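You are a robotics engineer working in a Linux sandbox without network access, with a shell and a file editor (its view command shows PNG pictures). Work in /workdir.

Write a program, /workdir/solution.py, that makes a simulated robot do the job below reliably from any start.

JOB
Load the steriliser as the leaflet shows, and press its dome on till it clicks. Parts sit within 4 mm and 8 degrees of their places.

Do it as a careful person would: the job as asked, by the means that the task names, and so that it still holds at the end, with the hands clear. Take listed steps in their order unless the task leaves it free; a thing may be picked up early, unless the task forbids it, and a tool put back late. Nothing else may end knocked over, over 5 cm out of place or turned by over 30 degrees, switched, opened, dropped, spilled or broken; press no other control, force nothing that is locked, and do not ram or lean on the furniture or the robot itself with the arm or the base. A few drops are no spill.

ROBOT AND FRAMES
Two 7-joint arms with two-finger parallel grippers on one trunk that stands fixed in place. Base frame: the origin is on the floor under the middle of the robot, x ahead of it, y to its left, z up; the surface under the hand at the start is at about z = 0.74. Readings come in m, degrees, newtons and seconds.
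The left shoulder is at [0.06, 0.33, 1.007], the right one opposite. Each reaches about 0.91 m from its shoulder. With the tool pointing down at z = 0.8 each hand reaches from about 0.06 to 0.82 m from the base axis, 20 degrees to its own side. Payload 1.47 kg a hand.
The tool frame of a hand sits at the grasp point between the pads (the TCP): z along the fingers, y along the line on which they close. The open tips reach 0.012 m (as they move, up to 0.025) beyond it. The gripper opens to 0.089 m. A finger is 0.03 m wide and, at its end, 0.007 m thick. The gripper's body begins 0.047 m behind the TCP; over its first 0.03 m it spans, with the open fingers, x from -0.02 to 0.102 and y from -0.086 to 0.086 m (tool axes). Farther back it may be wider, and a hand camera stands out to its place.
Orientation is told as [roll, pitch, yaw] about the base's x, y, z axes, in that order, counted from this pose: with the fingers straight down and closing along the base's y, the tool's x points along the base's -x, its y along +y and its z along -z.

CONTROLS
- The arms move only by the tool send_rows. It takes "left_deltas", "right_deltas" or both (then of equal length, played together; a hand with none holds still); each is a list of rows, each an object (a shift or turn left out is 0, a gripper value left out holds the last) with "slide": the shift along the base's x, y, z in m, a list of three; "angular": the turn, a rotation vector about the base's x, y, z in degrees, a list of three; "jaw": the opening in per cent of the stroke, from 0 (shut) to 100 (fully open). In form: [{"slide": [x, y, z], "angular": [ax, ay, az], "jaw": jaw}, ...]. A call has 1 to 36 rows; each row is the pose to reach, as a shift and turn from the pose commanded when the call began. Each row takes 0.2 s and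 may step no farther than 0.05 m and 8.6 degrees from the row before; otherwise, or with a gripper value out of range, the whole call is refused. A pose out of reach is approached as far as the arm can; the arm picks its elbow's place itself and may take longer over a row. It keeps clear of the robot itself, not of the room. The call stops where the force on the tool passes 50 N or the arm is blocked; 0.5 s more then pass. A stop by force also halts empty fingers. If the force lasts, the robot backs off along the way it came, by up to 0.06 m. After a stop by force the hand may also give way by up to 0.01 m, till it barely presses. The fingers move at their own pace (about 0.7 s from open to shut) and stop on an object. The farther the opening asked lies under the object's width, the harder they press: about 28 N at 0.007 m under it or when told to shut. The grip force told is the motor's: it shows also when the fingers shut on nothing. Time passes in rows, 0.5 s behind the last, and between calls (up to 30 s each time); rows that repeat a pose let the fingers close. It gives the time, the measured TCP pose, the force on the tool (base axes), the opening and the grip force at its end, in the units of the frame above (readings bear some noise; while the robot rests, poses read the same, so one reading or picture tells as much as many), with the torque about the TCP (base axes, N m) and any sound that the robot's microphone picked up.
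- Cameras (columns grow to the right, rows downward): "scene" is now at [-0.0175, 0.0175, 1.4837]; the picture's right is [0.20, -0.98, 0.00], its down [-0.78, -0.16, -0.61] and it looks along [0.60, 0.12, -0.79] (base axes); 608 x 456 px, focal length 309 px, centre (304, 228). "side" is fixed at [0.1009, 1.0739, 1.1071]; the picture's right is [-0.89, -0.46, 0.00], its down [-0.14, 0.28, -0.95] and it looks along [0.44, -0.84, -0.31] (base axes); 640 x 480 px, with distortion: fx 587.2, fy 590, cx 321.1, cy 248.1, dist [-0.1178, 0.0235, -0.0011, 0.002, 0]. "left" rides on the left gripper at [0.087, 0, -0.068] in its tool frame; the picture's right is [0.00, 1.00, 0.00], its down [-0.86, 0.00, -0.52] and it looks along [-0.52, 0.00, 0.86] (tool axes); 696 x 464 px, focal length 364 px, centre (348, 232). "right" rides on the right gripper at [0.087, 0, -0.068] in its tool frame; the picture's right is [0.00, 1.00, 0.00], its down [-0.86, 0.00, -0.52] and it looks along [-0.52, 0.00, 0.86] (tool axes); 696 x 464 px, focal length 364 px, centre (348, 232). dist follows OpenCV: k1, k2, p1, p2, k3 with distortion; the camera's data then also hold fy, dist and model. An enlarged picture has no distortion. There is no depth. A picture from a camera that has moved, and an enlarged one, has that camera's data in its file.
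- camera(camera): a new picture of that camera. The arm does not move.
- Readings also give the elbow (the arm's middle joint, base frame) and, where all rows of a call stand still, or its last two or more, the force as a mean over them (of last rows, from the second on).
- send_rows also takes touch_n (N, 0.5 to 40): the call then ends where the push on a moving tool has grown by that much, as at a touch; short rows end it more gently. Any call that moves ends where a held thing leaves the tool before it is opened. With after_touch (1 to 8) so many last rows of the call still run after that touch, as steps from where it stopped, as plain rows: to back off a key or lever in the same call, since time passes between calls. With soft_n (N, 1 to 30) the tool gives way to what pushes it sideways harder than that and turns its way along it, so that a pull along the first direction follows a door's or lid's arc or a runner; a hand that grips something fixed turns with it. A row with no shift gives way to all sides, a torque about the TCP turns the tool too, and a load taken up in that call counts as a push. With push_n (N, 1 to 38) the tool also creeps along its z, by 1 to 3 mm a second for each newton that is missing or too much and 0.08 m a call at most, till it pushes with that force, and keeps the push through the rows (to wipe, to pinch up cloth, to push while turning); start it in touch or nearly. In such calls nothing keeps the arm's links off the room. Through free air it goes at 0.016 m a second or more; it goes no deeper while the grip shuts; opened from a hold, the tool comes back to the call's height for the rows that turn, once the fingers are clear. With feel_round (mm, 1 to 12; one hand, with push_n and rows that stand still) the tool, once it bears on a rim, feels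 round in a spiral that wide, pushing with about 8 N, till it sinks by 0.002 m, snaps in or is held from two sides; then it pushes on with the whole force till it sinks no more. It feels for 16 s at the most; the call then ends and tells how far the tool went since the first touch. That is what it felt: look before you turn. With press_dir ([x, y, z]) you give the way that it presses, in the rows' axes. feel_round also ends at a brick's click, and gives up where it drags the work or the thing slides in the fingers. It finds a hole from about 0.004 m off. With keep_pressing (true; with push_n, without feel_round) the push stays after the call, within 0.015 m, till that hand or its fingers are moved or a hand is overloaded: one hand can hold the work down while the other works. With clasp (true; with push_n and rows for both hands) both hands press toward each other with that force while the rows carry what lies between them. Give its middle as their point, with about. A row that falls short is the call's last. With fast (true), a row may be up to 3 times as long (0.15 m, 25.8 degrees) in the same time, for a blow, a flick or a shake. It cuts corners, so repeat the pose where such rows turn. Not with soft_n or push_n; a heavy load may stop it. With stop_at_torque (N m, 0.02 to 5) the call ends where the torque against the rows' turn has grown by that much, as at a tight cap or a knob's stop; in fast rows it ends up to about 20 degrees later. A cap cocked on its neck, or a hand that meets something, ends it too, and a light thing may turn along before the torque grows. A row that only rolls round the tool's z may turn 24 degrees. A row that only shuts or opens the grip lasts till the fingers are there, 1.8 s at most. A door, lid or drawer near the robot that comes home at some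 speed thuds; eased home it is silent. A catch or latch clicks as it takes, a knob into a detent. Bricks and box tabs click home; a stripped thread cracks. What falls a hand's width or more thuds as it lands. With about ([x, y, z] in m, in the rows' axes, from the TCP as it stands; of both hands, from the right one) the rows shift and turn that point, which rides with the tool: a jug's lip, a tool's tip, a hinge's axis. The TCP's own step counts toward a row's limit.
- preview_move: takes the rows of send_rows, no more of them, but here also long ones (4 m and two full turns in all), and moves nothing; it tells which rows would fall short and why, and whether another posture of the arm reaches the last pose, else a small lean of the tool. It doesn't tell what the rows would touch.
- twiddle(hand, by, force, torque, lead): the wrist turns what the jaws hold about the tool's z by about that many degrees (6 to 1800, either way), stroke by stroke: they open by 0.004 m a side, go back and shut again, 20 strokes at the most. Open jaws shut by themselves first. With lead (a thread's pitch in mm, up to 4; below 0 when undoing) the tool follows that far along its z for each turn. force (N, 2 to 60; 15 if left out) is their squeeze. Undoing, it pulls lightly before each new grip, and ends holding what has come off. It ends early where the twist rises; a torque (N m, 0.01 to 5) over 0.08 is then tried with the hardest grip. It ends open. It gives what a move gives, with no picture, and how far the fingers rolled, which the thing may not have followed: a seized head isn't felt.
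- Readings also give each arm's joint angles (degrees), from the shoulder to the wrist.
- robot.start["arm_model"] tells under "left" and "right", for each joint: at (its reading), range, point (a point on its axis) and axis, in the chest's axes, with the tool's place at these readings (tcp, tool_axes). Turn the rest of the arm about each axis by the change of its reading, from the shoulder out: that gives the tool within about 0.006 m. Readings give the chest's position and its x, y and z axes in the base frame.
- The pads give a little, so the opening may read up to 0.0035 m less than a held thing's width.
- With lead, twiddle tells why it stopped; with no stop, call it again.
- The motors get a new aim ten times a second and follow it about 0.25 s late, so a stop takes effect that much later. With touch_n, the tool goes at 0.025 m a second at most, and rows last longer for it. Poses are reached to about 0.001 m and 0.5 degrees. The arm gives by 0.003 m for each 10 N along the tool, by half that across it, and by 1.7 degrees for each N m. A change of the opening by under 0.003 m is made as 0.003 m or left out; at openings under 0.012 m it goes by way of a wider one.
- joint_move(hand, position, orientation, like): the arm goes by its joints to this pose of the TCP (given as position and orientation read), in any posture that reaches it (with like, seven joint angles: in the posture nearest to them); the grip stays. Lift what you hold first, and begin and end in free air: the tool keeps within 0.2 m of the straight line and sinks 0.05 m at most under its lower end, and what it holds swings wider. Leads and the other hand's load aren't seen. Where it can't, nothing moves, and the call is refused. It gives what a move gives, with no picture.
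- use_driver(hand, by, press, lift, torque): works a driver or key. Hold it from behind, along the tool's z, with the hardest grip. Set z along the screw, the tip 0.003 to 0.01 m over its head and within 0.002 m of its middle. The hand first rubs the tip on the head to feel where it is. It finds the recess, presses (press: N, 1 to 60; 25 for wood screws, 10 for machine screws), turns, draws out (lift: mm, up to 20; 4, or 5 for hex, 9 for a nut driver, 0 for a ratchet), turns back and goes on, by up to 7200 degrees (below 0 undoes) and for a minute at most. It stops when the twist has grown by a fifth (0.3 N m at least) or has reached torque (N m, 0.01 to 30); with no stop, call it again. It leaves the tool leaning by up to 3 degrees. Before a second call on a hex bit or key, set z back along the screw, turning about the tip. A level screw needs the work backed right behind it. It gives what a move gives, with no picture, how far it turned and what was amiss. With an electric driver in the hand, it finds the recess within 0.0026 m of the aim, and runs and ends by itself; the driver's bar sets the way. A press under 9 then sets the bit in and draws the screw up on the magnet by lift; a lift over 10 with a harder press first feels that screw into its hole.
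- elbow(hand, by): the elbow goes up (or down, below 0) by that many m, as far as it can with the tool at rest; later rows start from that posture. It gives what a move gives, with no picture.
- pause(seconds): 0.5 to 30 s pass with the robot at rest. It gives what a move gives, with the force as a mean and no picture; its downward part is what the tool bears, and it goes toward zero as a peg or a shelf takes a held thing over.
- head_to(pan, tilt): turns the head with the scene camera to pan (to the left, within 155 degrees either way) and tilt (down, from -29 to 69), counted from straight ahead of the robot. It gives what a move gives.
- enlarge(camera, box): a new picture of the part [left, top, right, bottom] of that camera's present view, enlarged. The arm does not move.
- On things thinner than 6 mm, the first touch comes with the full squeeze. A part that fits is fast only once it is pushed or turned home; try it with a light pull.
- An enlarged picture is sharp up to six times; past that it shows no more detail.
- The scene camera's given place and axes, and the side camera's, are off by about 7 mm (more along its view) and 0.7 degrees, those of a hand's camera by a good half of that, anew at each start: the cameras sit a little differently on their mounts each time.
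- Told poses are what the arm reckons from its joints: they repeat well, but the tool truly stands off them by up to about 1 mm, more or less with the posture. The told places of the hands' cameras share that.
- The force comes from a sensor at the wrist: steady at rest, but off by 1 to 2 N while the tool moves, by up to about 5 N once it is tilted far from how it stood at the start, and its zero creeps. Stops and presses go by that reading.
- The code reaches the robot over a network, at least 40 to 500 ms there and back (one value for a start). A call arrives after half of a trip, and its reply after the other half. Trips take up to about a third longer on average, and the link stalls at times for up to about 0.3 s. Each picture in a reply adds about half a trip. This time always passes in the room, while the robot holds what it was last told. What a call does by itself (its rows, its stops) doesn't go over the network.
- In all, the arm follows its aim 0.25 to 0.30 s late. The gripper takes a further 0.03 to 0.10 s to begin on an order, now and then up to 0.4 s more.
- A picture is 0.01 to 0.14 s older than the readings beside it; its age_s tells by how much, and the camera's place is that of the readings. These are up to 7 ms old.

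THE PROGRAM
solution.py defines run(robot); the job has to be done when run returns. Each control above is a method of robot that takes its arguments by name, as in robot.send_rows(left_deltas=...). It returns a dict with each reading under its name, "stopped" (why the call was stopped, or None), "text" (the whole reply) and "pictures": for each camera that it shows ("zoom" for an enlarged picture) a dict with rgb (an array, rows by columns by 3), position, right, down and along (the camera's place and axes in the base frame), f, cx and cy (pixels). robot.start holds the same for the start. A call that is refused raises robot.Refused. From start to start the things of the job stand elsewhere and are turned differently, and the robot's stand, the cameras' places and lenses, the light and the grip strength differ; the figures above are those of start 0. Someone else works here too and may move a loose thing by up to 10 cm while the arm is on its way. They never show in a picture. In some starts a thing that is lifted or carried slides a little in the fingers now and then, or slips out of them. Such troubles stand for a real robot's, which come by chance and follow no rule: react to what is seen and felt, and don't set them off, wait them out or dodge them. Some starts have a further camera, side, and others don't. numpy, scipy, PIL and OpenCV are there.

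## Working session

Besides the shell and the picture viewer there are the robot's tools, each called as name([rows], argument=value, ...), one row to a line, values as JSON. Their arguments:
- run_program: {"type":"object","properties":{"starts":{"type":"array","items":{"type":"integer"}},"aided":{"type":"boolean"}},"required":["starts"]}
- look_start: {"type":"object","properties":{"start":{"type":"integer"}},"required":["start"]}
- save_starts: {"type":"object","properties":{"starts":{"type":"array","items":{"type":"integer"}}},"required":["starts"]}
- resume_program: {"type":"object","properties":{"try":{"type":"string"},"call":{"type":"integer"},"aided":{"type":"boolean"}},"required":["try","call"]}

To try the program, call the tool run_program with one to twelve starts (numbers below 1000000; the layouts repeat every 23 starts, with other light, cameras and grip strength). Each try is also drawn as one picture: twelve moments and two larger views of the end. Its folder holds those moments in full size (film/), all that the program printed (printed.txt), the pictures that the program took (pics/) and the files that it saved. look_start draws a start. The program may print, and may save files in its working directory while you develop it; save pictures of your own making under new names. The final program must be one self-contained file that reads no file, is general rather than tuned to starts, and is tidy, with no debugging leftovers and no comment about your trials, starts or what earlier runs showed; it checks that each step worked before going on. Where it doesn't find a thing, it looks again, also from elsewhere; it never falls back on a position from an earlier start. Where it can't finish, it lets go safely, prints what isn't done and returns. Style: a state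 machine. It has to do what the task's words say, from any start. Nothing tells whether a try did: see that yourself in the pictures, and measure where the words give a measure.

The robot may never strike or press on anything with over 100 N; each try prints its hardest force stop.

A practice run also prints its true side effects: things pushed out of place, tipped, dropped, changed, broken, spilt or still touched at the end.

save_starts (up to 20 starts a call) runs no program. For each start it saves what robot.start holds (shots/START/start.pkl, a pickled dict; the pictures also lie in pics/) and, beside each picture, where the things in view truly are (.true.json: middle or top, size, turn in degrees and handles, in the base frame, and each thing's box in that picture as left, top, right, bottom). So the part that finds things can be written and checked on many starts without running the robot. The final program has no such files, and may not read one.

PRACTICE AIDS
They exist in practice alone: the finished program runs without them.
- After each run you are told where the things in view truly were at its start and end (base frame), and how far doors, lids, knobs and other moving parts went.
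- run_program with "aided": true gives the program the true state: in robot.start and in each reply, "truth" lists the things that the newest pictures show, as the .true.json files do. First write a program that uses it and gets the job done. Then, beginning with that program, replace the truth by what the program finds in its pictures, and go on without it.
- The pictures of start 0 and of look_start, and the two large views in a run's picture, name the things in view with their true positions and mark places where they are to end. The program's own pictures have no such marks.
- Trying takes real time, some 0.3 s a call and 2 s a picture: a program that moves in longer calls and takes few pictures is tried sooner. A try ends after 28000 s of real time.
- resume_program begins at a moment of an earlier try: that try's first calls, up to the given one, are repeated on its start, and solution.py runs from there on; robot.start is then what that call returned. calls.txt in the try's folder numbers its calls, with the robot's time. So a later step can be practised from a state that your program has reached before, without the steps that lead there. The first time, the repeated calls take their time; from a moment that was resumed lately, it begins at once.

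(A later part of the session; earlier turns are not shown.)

run_program(starts=[207,211,212,213,214,215,216,217,218,219,220,221], aided=true)

```text
start 207: the program ran to its end; ended at 930 s after 583 calls; force stops 0; side effects: none; picture: runs/033_start207/film.png
truly, at the start (base frame, m): steriliser base middle [0.634, 0.176, 0.761], turned 57.0 degrees; peg rack middle [0.652, 0.513, 0.779], turned -158.0 degrees; upturned bottle middle [0.414, 0.637, 0.765], turned -180.0 degrees; bottle collar middle [0.35, 0.238, 0.75], turned 72.0 degrees; latex teat middle [0.459, -0.075, 0.759], turned -162.0 degrees; upturned bottle middle [0.425, 0.428, 0.806], turned -65.0 degrees; bottle collar middle [0.4, 0.033, 0.75], turned 27.0 degrees; latex teat middle [0.366, -0.238, 0.759], turned -18.0 degrees; upturned bottle middle [0.37, 0.337, 0.796], turned -156.0 degrees; bottle collar middle [0.443, -0.245, 0.75], turned -83.0 degrees; latex teat middle [0.479, -0.381, 0.759], turned -117.0 degrees; soother middle [0.425, 0.264, 0.776], turned -90.0 degrees; soother middle [0.492, 0.065, 0.754], turned -97.0 degrees; steriliser dome middle [0.646, -0.201, 0.819], turned 85.0 degrees; draining board middle [0.425, 0.35, 0.76], turned -90.0 degrees
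truly, at the end (base frame, m): steriliser base middle [0.634, 0.176, 0.761], turned 57.0 degrees; peg rack middle [0.633, 0.177, 0.797], turned 165.0 degrees; upturned bottle middle [0.414, 0.637, 0.765], turned -180.0 degrees; bottle collar middle [0.652, 0.244, 0.772], turned -54.0 degrees; latex teat middle [0.667, 0.116, 0.801], turned -165.0 degrees; upturned bottle middle [0.425, 0.428, 0.806], turned -65.0 degrees; bottle collar middle [0.667, 0.114, 0.772], turned 58.0 degrees; latex teat middle [0.651, 0.244, 0.801], turned 176.0 degrees; upturned bottle middle [0.37, 0.337, 0.796], turned -156.0 degrees; bottle collar middle [0.572, 0.142, 0.772], turned 141.0 degrees; latex teat middle [0.572, 0.142, 0.801], turned -50.0 degrees; soother middle [0.598, 0.238, 0.788], turned -9.0 degrees; soother middle [0.693, 0.212, 0.788], turned 170.0 degrees; steriliser dome middle [0.646, -0.201, 0.819], turned 85.0 degrees; draining board middle [0.425, 0.35, 0.76], turned -90.0 degrees

start 211: the program ran to its end; ended at 924 s after 523 calls; force stops 0; side effects: none; picture: runs/033_start211/film.png
truly, at the start (base frame, m): steriliser base middle [0.76, 0.191, 0.761], turned 87.0 degrees; peg rack middle [0.807, 0.545, 0.779], turned 176.0 degrees; upturned bottle middle [0.515, 0.351, 0.796], turned 87.0 degrees; bottle collar middle [0.552, 0.136, 0.75], turned -9.0 degrees; latex teat middle [0.603, -0.265, 0.759], turned 113.0 degrees; upturned bottle middle [0.652, 0.64, 0.796], turned 172.0 degrees; bottle collar middle [0.538, -0.055, 0.75], turned -72.0 degrees; latex teat middle [0.65, -0.168, 0.759], turned 99.0 degrees; upturned bottle middle [0.675, 0.386, 0.764], turned -84.0 degrees; bottle collar middle [0.669, -0.002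, 0.75], turned -166.0 degrees; latex teat middle [0.637, -0.07, 0.759], turned 101.0 degrees; soother middle [0.552, 0.494, 0.772], turned -81.0 degrees; soother middle [0.62, 0.481, 0.759], turned -92.0 degrees; steriliser dome middle [0.871, -0.079, 0.819], turned -82.0 degrees; draining board middle [0.575, 0.4, 0.76], turned -90.0 degrees
truly, at the end (base frame, m): steriliser base middle [0.76, 0.191, 0.761], turned 87.0 degrees; peg rack middle [0.76, 0.191, 0.797], turned 152.0 degrees; upturned bottle middle [0.515, 0.351, 0.796], turned 87.0 degrees; bottle collar middle [0.694, 0.171, 0.772], turned -57.0 degrees; latex teat middle [0.779, 0.124, 0.801], turned 115.0 degrees; upturned bottle middle [0.652, 0.64, 0.796], turned 172.0 degrees; bottle collar middle [0.793, 0.253, 0.772], turned -5.0 degrees; latex teat middle [0.694, 0.17, 0.801], turned -8.0 degrees; upturned bottle middle [0.675, 0.386, 0.764], turned -84.0 degrees; bottle collar middle [0.779, 0.123, 0.772], turned 143.0 degrees; latex teat middle [0.794, 0.252, 0.801], turned 134.0 degrees; soother middle [0.814, 0.122, 0.782], turned -164.0 degrees; soother middle [0.62, 0.481, 0.759], turned -92.0 degrees; steriliser dome middle [0.871, -0.079, 0.819], turned -82.0 degrees; leaflet middle [1.079, 0.306, 0.873], turned -81.0 degrees; draining board middle [0.575, 0.4, 0.76], turned -90.0 degrees

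start 212: the program ran to its end; ended at 574 s after 351 calls; force stops 0; side effects: none; picture: runs/033_start212/film.png
truly, at the start (base frame, m): steriliser base middle [0.679, 0.174, 0.761], turned -96.0 degrees; peg rack middle [0.702, 0.575, 0.779], turned -84.0 degrees; upturned bottle middle [0.498, 0.527, 0.806], turned -93.0 degrees; bottle collar middle [0.501, 0.117, 0.75], turned -84.0 degrees; latex teat middle [0.453, -0.25, 0.759], turned 83.0 degrees; upturned bottle middle [0.41, 0.554, 0.796], turned 2.0 degrees; bottle collar middle [0.45, 0.05, 0.75], turned -89.0 degrees; latex teat middle [0.461, -0.159, 0.759], turned 114.0 degrees; upturned bottle middle [0.647, 0.389, 0.796], turned 26.0 degrees; bottle collar middle [0.559, -0.148, 0.75], turned -87.0 degrees; latex teat middle [0.547, -0.025, 0.759], turned 162.0 degrees; soother middle [0.482, 0.635, 0.763], turned -7.0 degrees; soother middle [0.421, 0.221, 0.763], turned -38.0 degrees; steriliser dome middle [0.741, -0.145, 0.819], turned 109.0 degrees; draining board middle [0.491, 0.367, 0.76], turned -93.0 degrees
truly, at the end (base frame, m): steriliser base middle [0.68, 0.175, 0.761], turned -96.0 degrees; peg rack middle [0.558, 0.133, 0.821], turned -29.0 degrees; upturned bottle middle [0.499, 0.53, 0.806], turned -93.0 degrees; bottle collar middle [0.627, 0.151, 0.797], turned -102.0 degrees; latex teat middle [0.453, -0.25, 0.759], turned 83.0 degrees; upturned bottle middle [0.41, 0.554, 0.796], turned 2.0 degrees; bottle collar middle [0.525, 0.069, 0.795], turned -78.0 degrees; latex teat middle [0.604, 0.174, 0.803], turned -24.0 degrees; upturned bottle middle [0.647, 0.389, 0.796], turned 26.0 degrees; bottle collar middle [0.538, 0.199,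 0.795], turned 61.0 degrees; latex teat middle [0.506, 0.094, 0.795], turned -37.0 degrees; soother middle [0.482, 0.635, 0.763], turned -7.0 degrees; soother middle [0.421, 0.221, 0.763], turned -38.0 degrees; steriliser dome middle [0.741, -0.145, 0.819], turned 109.0 degrees; draining board middle [0.492, 0.37, 0.76], turned -93.0 degrees

start 213: the program ran to its end; ended at 1067 s after 629 calls; force stops 0; side effects: none; picture: runs/033_start213/film.png
truly, at the start (base frame, m): steriliser base middle [0.65, 0.15, 0.761], turned -90.0 degrees; peg rack middle [0.669, 0.384, 0.779], turned -179.0 degrees; upturned bottle middle [0.607, 0.539, 0.796], turned 136.0 degrees; bottle collar middle [0.5, -0.118, 0.75], turned 66.0 degrees; latex teat middle [0.421, -0.012, 0.759], turned 42.0 degrees; upturned bottle middle [0.604, 0.49, 0.765], turned 96.0 degrees; bottle collar middle [0.474, 0.074, 0.75], turned 59.0 degrees; latex teat middle [0.543, -0.201, 0.759], turned 63.0 degrees; upturned bottle middle [0.409, 0.291, 0.796], turned -5.0 degrees; bottle collar middle [0.5, -0.044, 0.75], turned 111.0 degrees; latex teat middle [0.436, -0.231, 0.759], turned 12.0 degrees; soother middle [0.4, 0.191, 0.763], turned -97.0 degrees; soother middle [0.492, 0.234, 0.772], turned 63.0 degrees; steriliser dome middle [0.733, -0.177, 0.819], turned -85.0 degrees; draining board middle [0.475, 0.35, 0.76], turned -90.0 degrees
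truly, at the end (base frame, m): steriliser base middle [0.65, 0.15, 0.761], turned -90.0 degrees; peg rack middle [0.649, 0.149, 0.797], turned 155.0 degrees; upturned bottle middle [0.605, 0.552, 0.796], turned 144.0 degrees; bottle collar middle [0.674, 0.083, 0.772], turned 44.0 degrees; latex teat middle [0.677, 0.213, 0.801], turned 40.0 degrees; upturned bottle middle [0.601, 0.502, 0.764], turned -80.0 degrees; bottle collar middle [0.677, 0.214, 0.772], turned 17.0 degrees; latex teat middle [0.674, 0.084, 0.801], turned 80.0 degrees; upturned bottle middle [0.409, 0.291, 0.796], turned -5.0 degrees; bottle collar middle [0.581, 0.125, 0.772], turned -24.0 degrees; latex teat middle [0.582, 0.125, 0.801], turned -133.0 degrees; soother middle [0.625, 0.216, 0.788], turned 117.0 degrees; soother middle [0.714, 0.173, 0.788], turned 53.0 degrees; steriliser dome middle [0.733, -0.177, 0.819], turned -85.0 degrees; draining board middle [0.475, 0.35, 0.76], turned -90.0 degrees

start 214: the program ran to its end; ended at 1118 s after 611 calls; force stops 0; side effects: none; picture: runs/033_start214/film.png
truly, at the start (base frame, m): steriliser base middle [0.742, 0.113, 0.761], turned -97.0 degrees; peg rack middle [0.799, 0.48, 0.779], turned 83.0 degrees; upturned bottle middle [0.525, 0.46, 0.806], turned -90.0 degrees; bottle collar middle [0.455, 0.209, 0.75], turned 81.0 degrees; latex teat middle [0.577, -0.206, 0.759], turned 62.0 degrees; upturned bottle middle [0.525, 0.378, 0.806], turned -65.0 degrees; bottle collar middle [0.502, -0.174, 0.75], turned -106.0 degrees; latex teat middle [0.612, -0.367, 0.759], turned -139.0 degrees; upturned bottle middle [0.5, 0.042, 0.796], turned -41.0 degrees; bottle collar middle [0.567, -0.053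, 0.75], turned 88.0 degrees; latex teat middle [0.522, -0.298, 0.759], turned -35.0 degrees; soother middle [0.458, 0.506, 0.763], turned -16.0 degrees; soother middle [0.638, 0.287, 0.763], turned -32.0 degrees; steriliser dome middle [0.762, -0.195, 0.819], turned -180.0 degrees; draining board middle [0.525, 0.3, 0.76], turned -90.0 degrees
truly, at the end (base frame, m): steriliser base middle [0.743, 0.111, 0.761], turned -97.0 degrees; peg rack middle [0.744, 0.111, 0.797], turned 51.0 degrees; upturned bottle middle [0.525, 0.46, 0.806], turned -90.0 degrees; bottle collar middle [0.674, 0.101, 0.772], turned -126.0 degrees; latex teat middle [0.799, 0.067, 0.801], turned 49.0 degrees; upturned bottle middle [0.525, 0.378, 0.806], turned -65.0 degrees; bottle collar middle [0.799, 0.067, 0.772], turned -88.0 degrees; latex teat middle [0.736, 0.181, 0.801], turned -175.0 degrees; upturned bottle middle [0.5, 0.042, 0.796], turned -41.0 degrees; bottle collar middle [0.736, 0.178, 0.772], turned 92.0 degrees; latex teat middle [0.675, 0.103, 0.801], turned -137.0 degrees; soother middle [0.814, 0.118, 0.788], turned -15.0 degrees; soother middle [0.886, 0.083, 0.76], turned 4.0 degrees; steriliser dome middle [0.762, -0.195, 0.819], turned -180.0 degrees; draining board middle [0.525, 0.3, 0.76], turned -90.0 degrees

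start 215: the program ran to its end; ended at 1119 s after 727 calls; force stops 0; side effects: none; picture: runs/033_start215/film.png
truly, at the start (base frame, m): steriliser base middle [0.735, 0.213, 0.761], turned -94.0 degrees; peg rack middle [0.748, 0.512, 0.779], turned -77.0 degrees; upturned bottle middle [0.501, 0.554, 0.806], turned 160.0 degrees; bottle collar middle [0.528, 0.134, 0.75], turned -111.0 degrees; latex teat middle [0.567, -0.224, 0.759], turned -3.0 degrees; upturned bottle middle [0.481, 0.285, 0.796], turned -82.0 degrees; bottle collar middle [0.504, 0.047, 0.75], turned -167.0 degrees; latex teat middle [0.599, -0.15, 0.759], turned -147.0 degrees; upturned bottle middle [0.654, 0.349, 0.764], turned 90.0 degrees; bottle collar middle [0.559, -0.056, 0.75], turned 171.0 degrees; latex teat middle [0.574, 0.025, 0.759], turned 174.0 degrees; soother middle [0.491, 0.385, 0.763], turned 99.0 degrees; soother middle [0.494, 0.218, 0.763], turned -28.0 degrees; steriliser dome middle [0.839, -0.079, 0.819], turned 176.0 degrees; draining board middle [0.536, 0.415, 0.76], turned -88.0 degrees
truly, at the end (base frame, m): steriliser base middle [0.735, 0.213, 0.761], turned -94.0 degrees; peg rack middle [0.734, 0.215, 0.797], turned -97.0 degrees; upturned bottle middle [0.501, 0.554, 0.806], turned 160.0 degrees; bottle collar middle [0.777, 0.162, 0.772], turned -176.0 degrees; latex teat middle [0.665, 0.224, 0.801], turned -150.0 degrees; upturned bottle middle [0.481, 0.285, 0.796], turned -82.0 degrees; bottle collar middle [0.665, 0.225, 0.772], turned -107.0 degrees; latex teat middle [0.79, 0.259, 0.801], turned -111.0 degrees; upturned bottle middle [0.654, 0.349, 0.764], turned 91.0 degrees; bottle collar middle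 [0.791, 0.259, 0.772], turned 123.0 degrees; latex teat middle [0.778, 0.161, 0.801], turned 168.0 degrees; soother middle [0.679, 0.172, 0.788], turned 144.0 degrees; soother middle [0.692, 0.271, 0.788], turned -1.0 degrees; steriliser dome middle [0.839, -0.079, 0.819], turned 176.0 degrees; draining board middle [0.536, 0.415, 0.76], turned -88.0 degrees

start 216: the program ran to its end; ended at 1137 s after 745 calls; force stops 0; side effects: none; picture: runs/033_start216/film.png
truly, at the start (base frame, m): steriliser base middle [0.634, 0.114, 0.761], turned -102.0 degrees; peg rack middle [0.655, 0.409, 0.779], turned -10.0 degrees; upturned bottle middle [0.478, 0.419, 0.796], turned -59.0 degrees; bottle collar middle [0.412, 0.041, 0.75], turned -26.0 degrees; latex teat middle [0.409, -0.188, 0.759], turned -127.0 degrees; upturned bottle middle [0.476, 0.498, 0.796], turned -170.0 degrees; bottle collar middle [0.466, -0.402, 0.75], turned 103.0 degrees; latex teat middle [0.455, -0.325, 0.759], turned -103.0 degrees; upturned bottle middle [0.503, 0.343, 0.765], turned -81.0 degrees; bottle collar middle [0.38, -0.081, 0.75], turned -117.0 degrees; latex teat middle [0.401, -0.405, 0.759], turned -151.0 degrees; soother middle [0.347, 0.153, 0.763], turned 69.0 degrees; soother middle [0.346, 0.359, 0.763], turned 143.0 degrees; steriliser dome middle [0.641, -0.195, 0.819], turned 19.0 degrees; draining board middle [0.389, 0.323, 0.76], turned -89.0 degrees
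truly, at the end (base frame, m): steriliser base middle [0.636, 0.113, 0.761], turned -102.0 degrees; peg rack middle [0.637, 0.114, 0.797], turned -36.0 degrees; upturned bottle middle [0.478, 0.419, 0.796], turned -59.0 degrees; bottle collar middle [0.708, 0.125, 0.772], turned -33.0 degrees; latex teat middle [0.625, 0.184, 0.801], turned -123.0 degrees; upturned bottle middle [0.476, 0.498, 0.796], turned -170.0 degrees; bottle collar middle [0.598, 0.056, 0.772], turned 115.0 degrees; latex teat middle [0.597, 0.056, 0.801], turned -38.0 degrees; upturned bottle middle [0.503, 0.343, 0.765], turned -81.0 degrees; bottle collar middle [0.627, 0.185, 0.772], turned -4.0 degrees; latex teat middle [0.708, 0.125, 0.801], turned -128.0 degrees; soother middle [0.569, 0.101, 0.788], turned 168.0 degrees; soother middle [0.649, 0.045, 0.788], turned 99.0 degrees; steriliser dome middle [0.641, -0.195, 0.819], turned 19.0 degrees; draining board middle [0.389, 0.323, 0.76], turned -89.0 degrees

start 217: the program ran to its end; ended at 860 s after 555 calls; force stops 0; side effects: none; picture: runs/033_start217/film.png
truly, at the start (base frame, m): steriliser base middle [0.627, 0.095, 0.761], turned 179.0 degrees; peg rack middle [0.663, 0.395, 0.779], turned -93.0 degrees; upturned bottle middle [0.426, 0.327, 0.806], turned 150.0 degrees; bottle collar middle [0.457, -0.028, 0.75], turned 166.0 degrees; latex teat middle [0.453, -0.302, 0.759], turned 72.0 degrees; upturned bottle middle [0.48, 0.518, 0.796], turned -180.0 degrees; bottle collar middle [0.409, -0.24, 0.75], turned 174.0 degrees; latex teat middle [0.505, -0.456, 0.759], turned 142.0 degrees; upturned bottle middle [0.371, 0.166, 0.796], turned 91.0 degrees; bottle collar middle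 [0.42, -0.383, 0.75], turned -11.0 degrees; latex teat middle [0.476, -0.184, 0.759], turned -7.0 degrees; soother middle [0.352, 0.074, 0.763], turned -95.0 degrees; soother middle [0.424, 0.044, 0.763], turned 69.0 degrees; steriliser dome middle [0.654, -0.208, 0.819], turned 160.0 degrees; draining board middle [0.425, 0.25, 0.76], turned -90.0 degrees
truly, at the end (base frame, m): steriliser base middle [0.627, 0.095, 0.761], turned 179.0 degrees; peg rack middle [0.625, 0.095, 0.797], turned -126.0 degrees; upturned bottle middle [0.426, 0.327, 0.806], turned 150.0 degrees; bottle collar middle [0.636, 0.024, 0.772], turned 144.0 degrees; latex teat middle [0.569, 0.137, 0.801], turned 126.0 degrees; upturned bottle middle [0.48, 0.518, 0.796], turned -180.0 degrees; bottle collar middle [0.695, 0.105, 0.772], turned -128.0 degrees; latex teat middle [0.636, 0.025, 0.801], turned -151.0 degrees; upturned bottle middle [0.371, 0.166, 0.796], turned 91.0 degrees; bottle collar middle [0.569, 0.136, 0.772], turned 69.0 degrees; latex teat middle [0.694, 0.105, 0.801], turned 20.0 degrees; soother middle [0.556, 0.084, 0.788], turned -8.0 degrees; soother middle [0.614, 0.165, 0.788], turned 104.0 degrees; steriliser dome middle [0.654, -0.208, 0.819], turned 160.0 degrees; draining board middle [0.425, 0.25, 0.76], turned -90.0 degrees

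start 218: the program ran to its end; ended at 1064 s after 539 calls; force stops 0; side effects: none; picture: runs/033_start218/film.png
truly, at the start (base frame, m): steriliser base middle [0.718, 0.216, 0.761], turned -103.0 degrees; peg rack middle [0.747, 0.517, 0.779], turned -96.0 degrees; upturned bottle middle [0.596, 0.628, 0.765], turned 124.0 degrees; bottle collar middle [0.552, 0.001, 0.75], turned -33.0 degrees; latex teat middle [0.499, -0.34, 0.759], turned 44.0 degrees; upturned bottle middle [0.584, 0.417, 0.796], turned -63.0 degrees; bottle collar middle [0.562, -0.083, 0.75], turned -76.0 degrees; latex teat middle [0.644, -0.284, 0.759], turned -31.0 degrees; upturned bottle middle [0.459, 0.332, 0.796], turned 75.0 degrees; bottle collar middle [0.557, -0.237, 0.75], turned 50.0 degrees; latex teat middle [0.478, 0.026, 0.759], turned -56.0 degrees; soother middle [0.531, 0.308, 0.772], turned -11.0 degrees; soother middle [0.451, 0.23, 0.763], turned 90.0 degrees; steriliser dome middle [0.737, -0.073, 0.819], turned 90.0 degrees; draining board middle [0.525, 0.35, 0.76], turned -90.0 degrees
truly, at the end (base frame, m): steriliser base middle [0.714, 0.214, 0.761], turned -102.0 degrees; peg rack middle [0.72, 0.212, 0.803], turned -95.0 degrees; upturned bottle middle [0.596, 0.628, 0.765], turned 124.0 degrees; bottle collar middle [0.767, 0.158, 0.784], turned -5.0 degrees; latex teat middle [0.621, 0.183, 0.782], turned 1.0 degrees; upturned bottle middle [0.584, 0.417, 0.796], turned -63.0 degrees; bottle collar middle [0.774, 0.256, 0.782], turned -80.0 degrees; latex teat middle [0.644, -0.284, 0.759], turned -31.0 degrees; upturned bottle middle [0.459, 0.332, 0.796], turned 75.0 degrees; bottle collar middle [0.654, 0.217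, 0.77], turned 73.0 degrees; latex teat middle [0.644, 0.076, 0.759], turned -2.0 degrees; soother middle [0.531, 0.308, 0.772], turned -11.0 degrees; soother middle [0.451, 0.23, 0.763], turned 90.0 degrees; steriliser dome middle [0.775, -0.237, 0.819], turned 101.0 degrees; draining board middle [0.525, 0.35, 0.76], turned -90.0 degrees; leaflet middle [1.035, 0.154, 0.873], turned -80.0 degrees

start 219: the program ran to its end; ended at 1271 s after 821 calls; force stops 0; side effects: none; picture: runs/033_start219/film.png
truly, at the start (base frame, m): steriliser base middle [0.671, 0.166, 0.761], turned -164.0 degrees; peg rack middle [0.741, 0.501, 0.779], turned -173.0 degrees; upturned bottle middle [0.522, 0.639, 0.796], turned -51.0 degrees; bottle collar middle [0.464, 0.073, 0.75], turned 139.0 degrees; latex teat middle [0.42, -0.153, 0.759], turned 90.0 degrees; upturned bottle middle [0.426, 0.606, 0.796], turned 20.0 degrees; bottle collar middle [0.477, -0.281, 0.75], turned 137.0 degrees; latex teat middle [0.475, -0.006, 0.759], turned 174.0 degrees; upturned bottle middle [0.475, 0.346, 0.806], turned -40.0 degrees; bottle collar middle [0.475, -0.163, 0.75], turned 93.0 degrees; latex teat middle [0.492, -0.076, 0.759], turned -3.0 degrees; soother middle [0.548, 0.272, 0.76], turned 68.0 degrees; soother middle [0.404, 0.15, 0.763], turned 105.0 degrees; steriliser dome middle [0.693, -0.146, 0.819], turned -79.0 degrees; draining board middle [0.475, 0.35, 0.76], turned -90.0 degrees
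truly, at the end (base frame, m): steriliser base middle [0.67, 0.168, 0.761], turned -164.0 degrees; peg rack middle [0.671, 0.169, 0.797], turned 147.0 degrees; upturned bottle middle [0.522, 0.639, 0.796], turned -51.0 degrees; bottle collar middle [0.707, 0.229, 0.772], turned -166.0 degrees; latex teat middle [0.707, 0.229, 0.801], turned 88.0 degrees; upturned bottle middle [0.426, 0.606, 0.796], turned 20.0 degrees; bottle collar middle [0.602, 0.154, 0.772], turned -106.0 degrees; latex teat middle [0.687, 0.101, 0.801], turned 55.0 degrees; upturned bottle middle [0.475, 0.346, 0.806], turned -40.0 degrees; bottle collar middle [0.685, 0.101, 0.772], turned 62.0 degrees; latex teat middle [0.602, 0.155, 0.801], turned -56.0 degrees; soother middle [0.656, 0.237, 0.788], turned 28.0 degrees; soother middle [0.739, 0.183, 0.788], turned 51.0 degrees; steriliser dome middle [0.693, -0.146, 0.819], turned -79.0 degrees; draining board middle [0.475, 0.35, 0.76], turned -90.0 degrees

start 220: the program ran to its end; ended at 1524 s after 902 calls; force stops 0; side effects: none; picture: runs/033_start220/film.png
truly, at the start (base frame, m): steriliser base middle [0.699, 0.109, 0.761], turned -97.0 degrees; peg rack middle [0.739, 0.536, 0.779], turned 147.0 degrees; upturned bottle middle [0.478, 0.551, 0.796], turned 18.0 degrees; bottle collar middle [0.51, -0.002, 0.75], turned -79.0 degrees; latex teat middle [0.492, -0.172, 0.759], turned -51.0 degrees; upturned bottle middle [0.475, 0.295, 0.806], turned -174.0 degrees; bottle collar middle [0.445, -0.073, 0.75], turned -160.0 degrees; latex teat middle [0.481, -0.306, 0.759], turned -149.0 degrees; upturned bottle middle [0.582, 0.333, 0.796], turned -119.0 degrees; bottle collar middle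 [0.603, -0.353, 0.75], turned -82.0 degrees; latex teat middle [0.405, -0.217, 0.759], turned -178.0 degrees; soother middle [0.4, 0.362, 0.763], turned 175.0 degrees; soother middle [0.478, 0.083, 0.754], turned 29.0 degrees; steriliser dome middle [0.676, -0.15, 0.819], turned -89.0 degrees; draining board middle [0.475, 0.3, 0.76], turned -90.0 degrees
truly, at the end (base frame, m): steriliser base middle [0.699, 0.109, 0.761], turned -97.0 degrees; peg rack middle [0.698, 0.11, 0.797], turned 116.0 degrees; upturned bottle middle [0.478, 0.551, 0.796], turned 18.0 degrees; bottle collar middle [0.761, 0.141, 0.772], turned -2.0 degrees; latex teat middle [0.76, 0.142, 0.801], turned -11.0 degrees; upturned bottle middle [0.475, 0.295, 0.806], turned -174.0 degrees; bottle collar middle [0.676, 0.044, 0.772], turned -80.0 degrees; latex teat middle [0.709, 0.329, 0.751], turned -140.0 degrees; upturned bottle middle [0.582, 0.333, 0.796], turned -119.0 degrees; bottle collar middle [0.632, 0.133, 0.772], turned 134.0 degrees; latex teat middle [0.675, 0.044, 0.801], turned 152.0 degrees; soother middle [0.4, 0.362, 0.763], turned 175.0 degrees; soother middle [0.478, 0.083, 0.754], turned 29.0 degrees; steriliser dome middle [0.662, -0.236, 0.819], turned -89.0 degrees; draining board middle [0.475, 0.3, 0.76], turned -90.0 degrees

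start 221: the program ran to its end; ended at 1092 s after 736 calls; force stops 1, the hardest at 50 N; side effects: none; picture: runs/033_start221/film.png
truly, at the start (base frame, m): steriliser base middle [0.669, 0.086, 0.761], turned 86.0 degrees; peg rack middle [0.681, 0.374, 0.779], turned -80.0 degrees; upturned bottle middle [0.444, 0.544, 0.796], turned -134.0 degrees; bottle collar middle [0.483, 0.012, 0.75], turned 81.0 degrees; latex teat middle [0.43, -0.186, 0.759], turned 170.0 degrees; upturned bottle middle [0.367, 0.391, 0.796], turned -166.0 degrees; bottle collar middle [0.384, -0.015, 0.75], turned -73.0 degrees; latex teat middle [0.519, -0.329, 0.759], turned 123.0 degrees; upturned bottle middle [0.427, 0.238, 0.806], turned -176.0 degrees; bottle collar middle [0.396, -0.102, 0.75], turned -106.0 degrees; latex teat middle [0.443, -0.288, 0.759], turned 41.0 degrees; soother middle [0.357, 0.11, 0.763], turned 175.0 degrees; soother middle [0.479, 0.134, 0.772], turned 133.0 degrees; steriliser dome middle [0.632, -0.173, 0.819], turned -90.0 degrees; draining board middle [0.449, 0.275, 0.76], turned -88.0 degrees
truly, at the end (base frame, m): steriliser base middle [0.669, 0.086, 0.761], turned 86.0 degrees; peg rack middle [0.562, 0.092, 0.821], turned -102.0 degrees; upturned bottle middle [0.444, 0.544, 0.796], turned -134.0 degrees; bottle collar middle [0.619, 0.129, 0.796], turned 77.0 degrees; latex teat middle [0.579, 0.087, 0.797], turned 95.0 degrees; upturned bottle middle [0.367, 0.391, 0.796], turned -166.0 degrees; bottle collar middle [0.493, 0.107, 0.796], turned 171.0 degrees; latex teat middle [0.495, 0.107, 0.825], turned -13.0 degrees; upturned bottle middle [0.423, 0.239, 0.806], turned -177.0 degrees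; bottle collar middle [0.59, 0.032, 0.805], turned -137.0 degrees; latex teat middle [0.528, 0.07, 0.805], turned -122.0 degrees; soother middle [0.637, 0.051, 0.806], turned -147.0 degrees; soother middle [0.524, 0.151, 0.812], turned 64.0 degrees; steriliser dome middle [0.632, -0.173, 0.819], turned -90.0 degrees; draining board middle [0.446, 0.275, 0.76], turned -89.0 degrees
```

```bash
cd /workdir && python3 tools/line.py 33 && wc -l src/*.py && ls
```

```text
207: R !grasp@39:fingers did not close on part! Lrac R c c c !set_down@145:DROPPED! Lcol c180>102 !grasp@165:fingers met something on way dow! Lcol c180>102 c90 t t ~thud !set_down@276:DROPPED! Ltea t ~thud !set_down@301:DROPPED! Ltea t t' s !set_down@378:DROPPED! Lsoo s131*(-23) ASIDE s59' s128>59' s59' !set_down@479:DROPPED! Lsoo s131* ASIDE s129>59 s59' | Not done: bottle, dome, dome not clicked home | END 581 929.9 cpu 111 real 1394
211: Mbot R c c c !set_down@130:DROPPED! Lcol c180*'(-27) ASIDE Lcol c180>90' c92 t t ~thud !set_down@293:DROPPED! Ltea t*(-19) ASIDE t !grasp@338:fingers did not close on part! Ltea t !set_down@361:DROPPED! Ltea t109*(-19) ASIDE t t108>38' t s !set_down@498:DROPPED! Lsoo s131*(-21) !grasp@519:stopped in row 1 (left hand): he! | AttributeError: 'NoneType' object has no attribute 'p' | END 522 923.3 cpu 101 real 1363
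212: R c c c ~thud !set_down@130:DROPPED! Lcol c t t !set_down@208:DROPPED! Ltea t110*(-23) ASIDE !set_down@234:arm does not reach its pose! !set_down@247:part met something on way down! !set_down@253:arm does not reach its pose! ASIDE !set_down@266:part met something on way down! ASIDE !set_down@272:arm does not reach its pose! PUT_BACK Ltea Lrac Lcol Lcol Ltea Lcol Ltea Mrac Mrac Mrac Mrac Mrac Ltea Lcol Mraccoltea Mraccoltea Mraccoltea Mraccoltea UNBLOCK | Not done: rack, collar, teat, soother, bottle, dome, dome not clicked  | END 351 574.1 cpu 95 real 1239
213: R c c c !set_down@117:DROPPED! Lcol c180>102 c91' t t ~thud !set_down@234:DROPPED! Ltea t !set_down@260:DROPPED! Ltea t116* ASIDE t t109>38 t s !set_down@395:DROPPED! Lsoo s128*'(-19) ASIDE !carry@425:stopped (right hand): held thing! Lsoo s130* ASIDE s s129>59 Lbot Lbot s129>59 s58' !set_down@558:DROPPED! Lsoo s61>59 s59' | Not done: bottle, dome, dome not clicked home | END 628 1066.8 cpu 118 real 1567
214: R c c c !set_down@134:DROPPED! Lcol c180>102 !grasp@155:fingers met something on way dow! Lcol c180>102' c90 t t !set_down@263:DROPPED! Ltea t*(-20) ASIDE t !set_down@316:DROPPED! Ltea t109*(-24) ASIDE t' t109>38 t s !set_down@456:DROPPED! Lsoo s57>72 s s59 !set_down@534:DROPPED! Lsoo UNBLOCK Lsoo UNBLOCK Lsoo UNBLOCK Lsoo UNBLOCK Lsoo UNBLOCK Lsoo UNBLOCK Lsoo UNBLOCK Lsoo UNBLOCK Lsoo UNBLOCK Lsoo UNBLOCK Lsoo UNBLOCK | Not done: soother, bottle, dome, dome not clicked home | END 610 1118.1 cpu 125 real 1616
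215: R c !grasp@71:stopped in row 4 (left hand): he! Lcol c c !grasp@115:fingers did not close on part! Lcol c c !set_down@171:DROPPED! Lcol c18 Lbot c18 !set_down@210:stopped in row 6 (left hand): he! Lcol c180>90' c92 t t !set_down@315:DROPPED! Ltea t109*(-21) ASIDE t !set_down@369:DROPPED! Ltea t109* ASIDE t110>38 t t108>38' t s !set_down@545:DROPPED! Lsoo s128* ASIDE s s130>59 s57 !set_down@652:DROPPED! Lsoo s58* ASIDE s58 | Not done: bottle, dome, dome not clicked home | END 727 1119.1 cpu 134 real 1630
216: R c c c' !set_down@124:DROPPED! Lcol c36 t t !set_down@209:DROPPED! Ltea t !set_down@234:DROPPED! Ltea Mtea t120*(-19) !grasp@259:fingers met something on way dow! Ltea t79*(-27) ASIDE !set_down@284:part met something on way down! !set_down@290:part met something on way down! !set_down@296:part met something on way down! ASIDE !set_down@302:part met something on way down! ASIDE !set_down@308:part met something on way down! PUT_BACK Ltea Mtea Lrac Ltea Lcol Ltea R c Lcol Lcol Ltea Lcol t110*(-24) ASIDE t t107>38' t t109>38 t s !set_down@560:DROPPED! Lsoo s129* ASIDE s s130>59 s59' !set_down@669:DROPPED! Lsoo s58*(-21) ASIDE s58 | Not done: bottle, dome, dome not clicked home | END 745 1136.5 cpu 134 real 1789
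217: R c c' c' !set_down@134:DROPPED! Lcol c89* ASIDE c89' t t' ~thud !set_down@259:DROPPED! Ltea t !set_down@284:DROPPED! Ltea Mtea t33 t' s !set_down@368:DROPPED! Lsoo s130*(-19) ASIDE s s131>59 s58 !set_down@482:DROPPED! Lsoo s58* ASIDE s57 | Not done: bottle, dome, dome not clicked home | END 554 860.0 cpu 111 real 1372
218: R Lrac R c c c !set_down@143:DROPPED! Lcol c132* ASIDE c90>20' c t t !set_down@280:DROPPED! Ltea t !set_down@308:DROPPED! Ltea t109*(-24) ASIDE Lrac Lcol Lcol Ltea Lcol Mcolcoltea Mcolcoltea Mcolcol Ldom Mcol R c Lcol Ltea Lcol Lcol Mcolcol c Lcol c180>90 ~thud Lcol c90 Lcol c90 t109*(-26) !grasp@535:stopped in row 4 (left hand): he! | AttributeError: 'NoneType' object has no attribute 'p' | END 538 1063.2 cpu 126 real 1646
219: R c c c !set_down@128:DROPPED! Lcol c180* ASIDE PUT_BACK Lcol c180*(-19) ASIDE PUT_BACK Lcol c180*(-23) ASIDE PUT_BACK Lcol c180*(-23) Lcol c180*(-24) ASIDE c90>20 c t t !set_down@365:DROPPED! Ltea t108*(-20) ASIDE t !set_down@420:DROPPED! Ltea t109* ASIDE t109>38' t UNBLOCK Ltea UNBLOCK ASIDE t110>108'(-220) t108>38 t s !set_down@647:DROPPED! Lsoo s58* ASIDE s58 s130>72' s59 !set_down@753:DROPPED! Lsoo s58>59 s58 | Not done: bottle, dome, dome not clicked home | END 820 1271.2 cpu 136 real 1831
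220: R c c c' !set_down@126:DROPPED! Lcol c90>36 Lcol c90>36 c t t !set_down@245:DROPPED! Ltea Ldom t107*(-20) ASIDE t' !set_down@307:DROPPED! Ltea t109* ASIDE t109>38(-25) t t108>108(-217) t108>108(-217) Lbot t109>108(-217) t109>108(-217) Lbot t109>108(-217) Lbot t108>108(-217) Lbot t108>108(-217) Lbot t108>108(-219) Lbot t108>108(-217) t108>108(-217) Lbot t109>108(-217) Lbot t108>108(-218) Lbot t108>108(-218) Lbot t108>108(-217) Lbot t108>108(-218) t109>108(-217) t108>108(-219) Lbot t108>108(-217) t109>108(-217) t108>108(-219) t108>108(-217) Lbot t109>108(-217) Lbot t108>108(-218) Lbot t108>108(-217) Lbot t108>108(-217) Lbot t108>108(-218) Lbot t108>108(-219) Lbot t108>108(-217) Lbot t108>108(-217) t108>108(-217) Lbot t109>108(-217) Lbot t108>108(-217) Lbot t108>108(-218) Lbot t108>108(-218) Lbot t108>108(-219) Lbot t108>108(-217) Lbot t108>108(-218) Lbot t108>108(-217) Lbot t108>108(-219) Lbot | Not done: teat, soother, bottle, dome, dome not clicked home | END 902 1524.0 cpu 158 real 1984
221: Mbot R c c c !set_down@129:DROPPED! Lcol c180* ASIDE PUT_BACK Lcol c180>102 c90 t t !set_down@275:DROPPED! Ltea t109*(-21) ASIDE Ltea t' !set_down@345:DROPPED! Ltea t107*(-20) !grasp@370:fingers did not close on part! Ltea t108* ASIDE t108>38 ASIDE t108>38 t t108>38' t s !set_down@547:DROPPED! Lsoo s s !set_down@592:DROPPED! Lsoo s128* ASIDE !set_down@621:arm does not reach its pose! !set_down@634:part met something on way down! !set_down@642:part met something on way down! ASIDE !set_down@651:part met something on way down! ASIDE !set_down@660:part met something on way down! PUT_BACK Lsoo Lrac Ltea Ltea Ltea Lsoo Lcol Lcol Lcol Mraccol Mraccol Mrac Lsoo Lcol Mrac Lcol Lsoo Mrac Mrac Mrac Mrac Mrac UNBLOCK | Not done: rack, collar, teat, soother, bottle, dome, dome not clicked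  | END 736 1091.5 cpu 140 real 1790
   133 src/10_geometry.py
   278 src/20_shapes.py
    37 src/25_gripper.py
   337 src/30_vision.py
   206 src/35_search.py
   262 src/40_arm.py
   218 src/50_plan.py
   208 src/55_scene.py
   405 src/60_job.py
  2084 total
build.sh
explib.py
pics
runs
shots
solution.py
src
start0
tmp
tools
```

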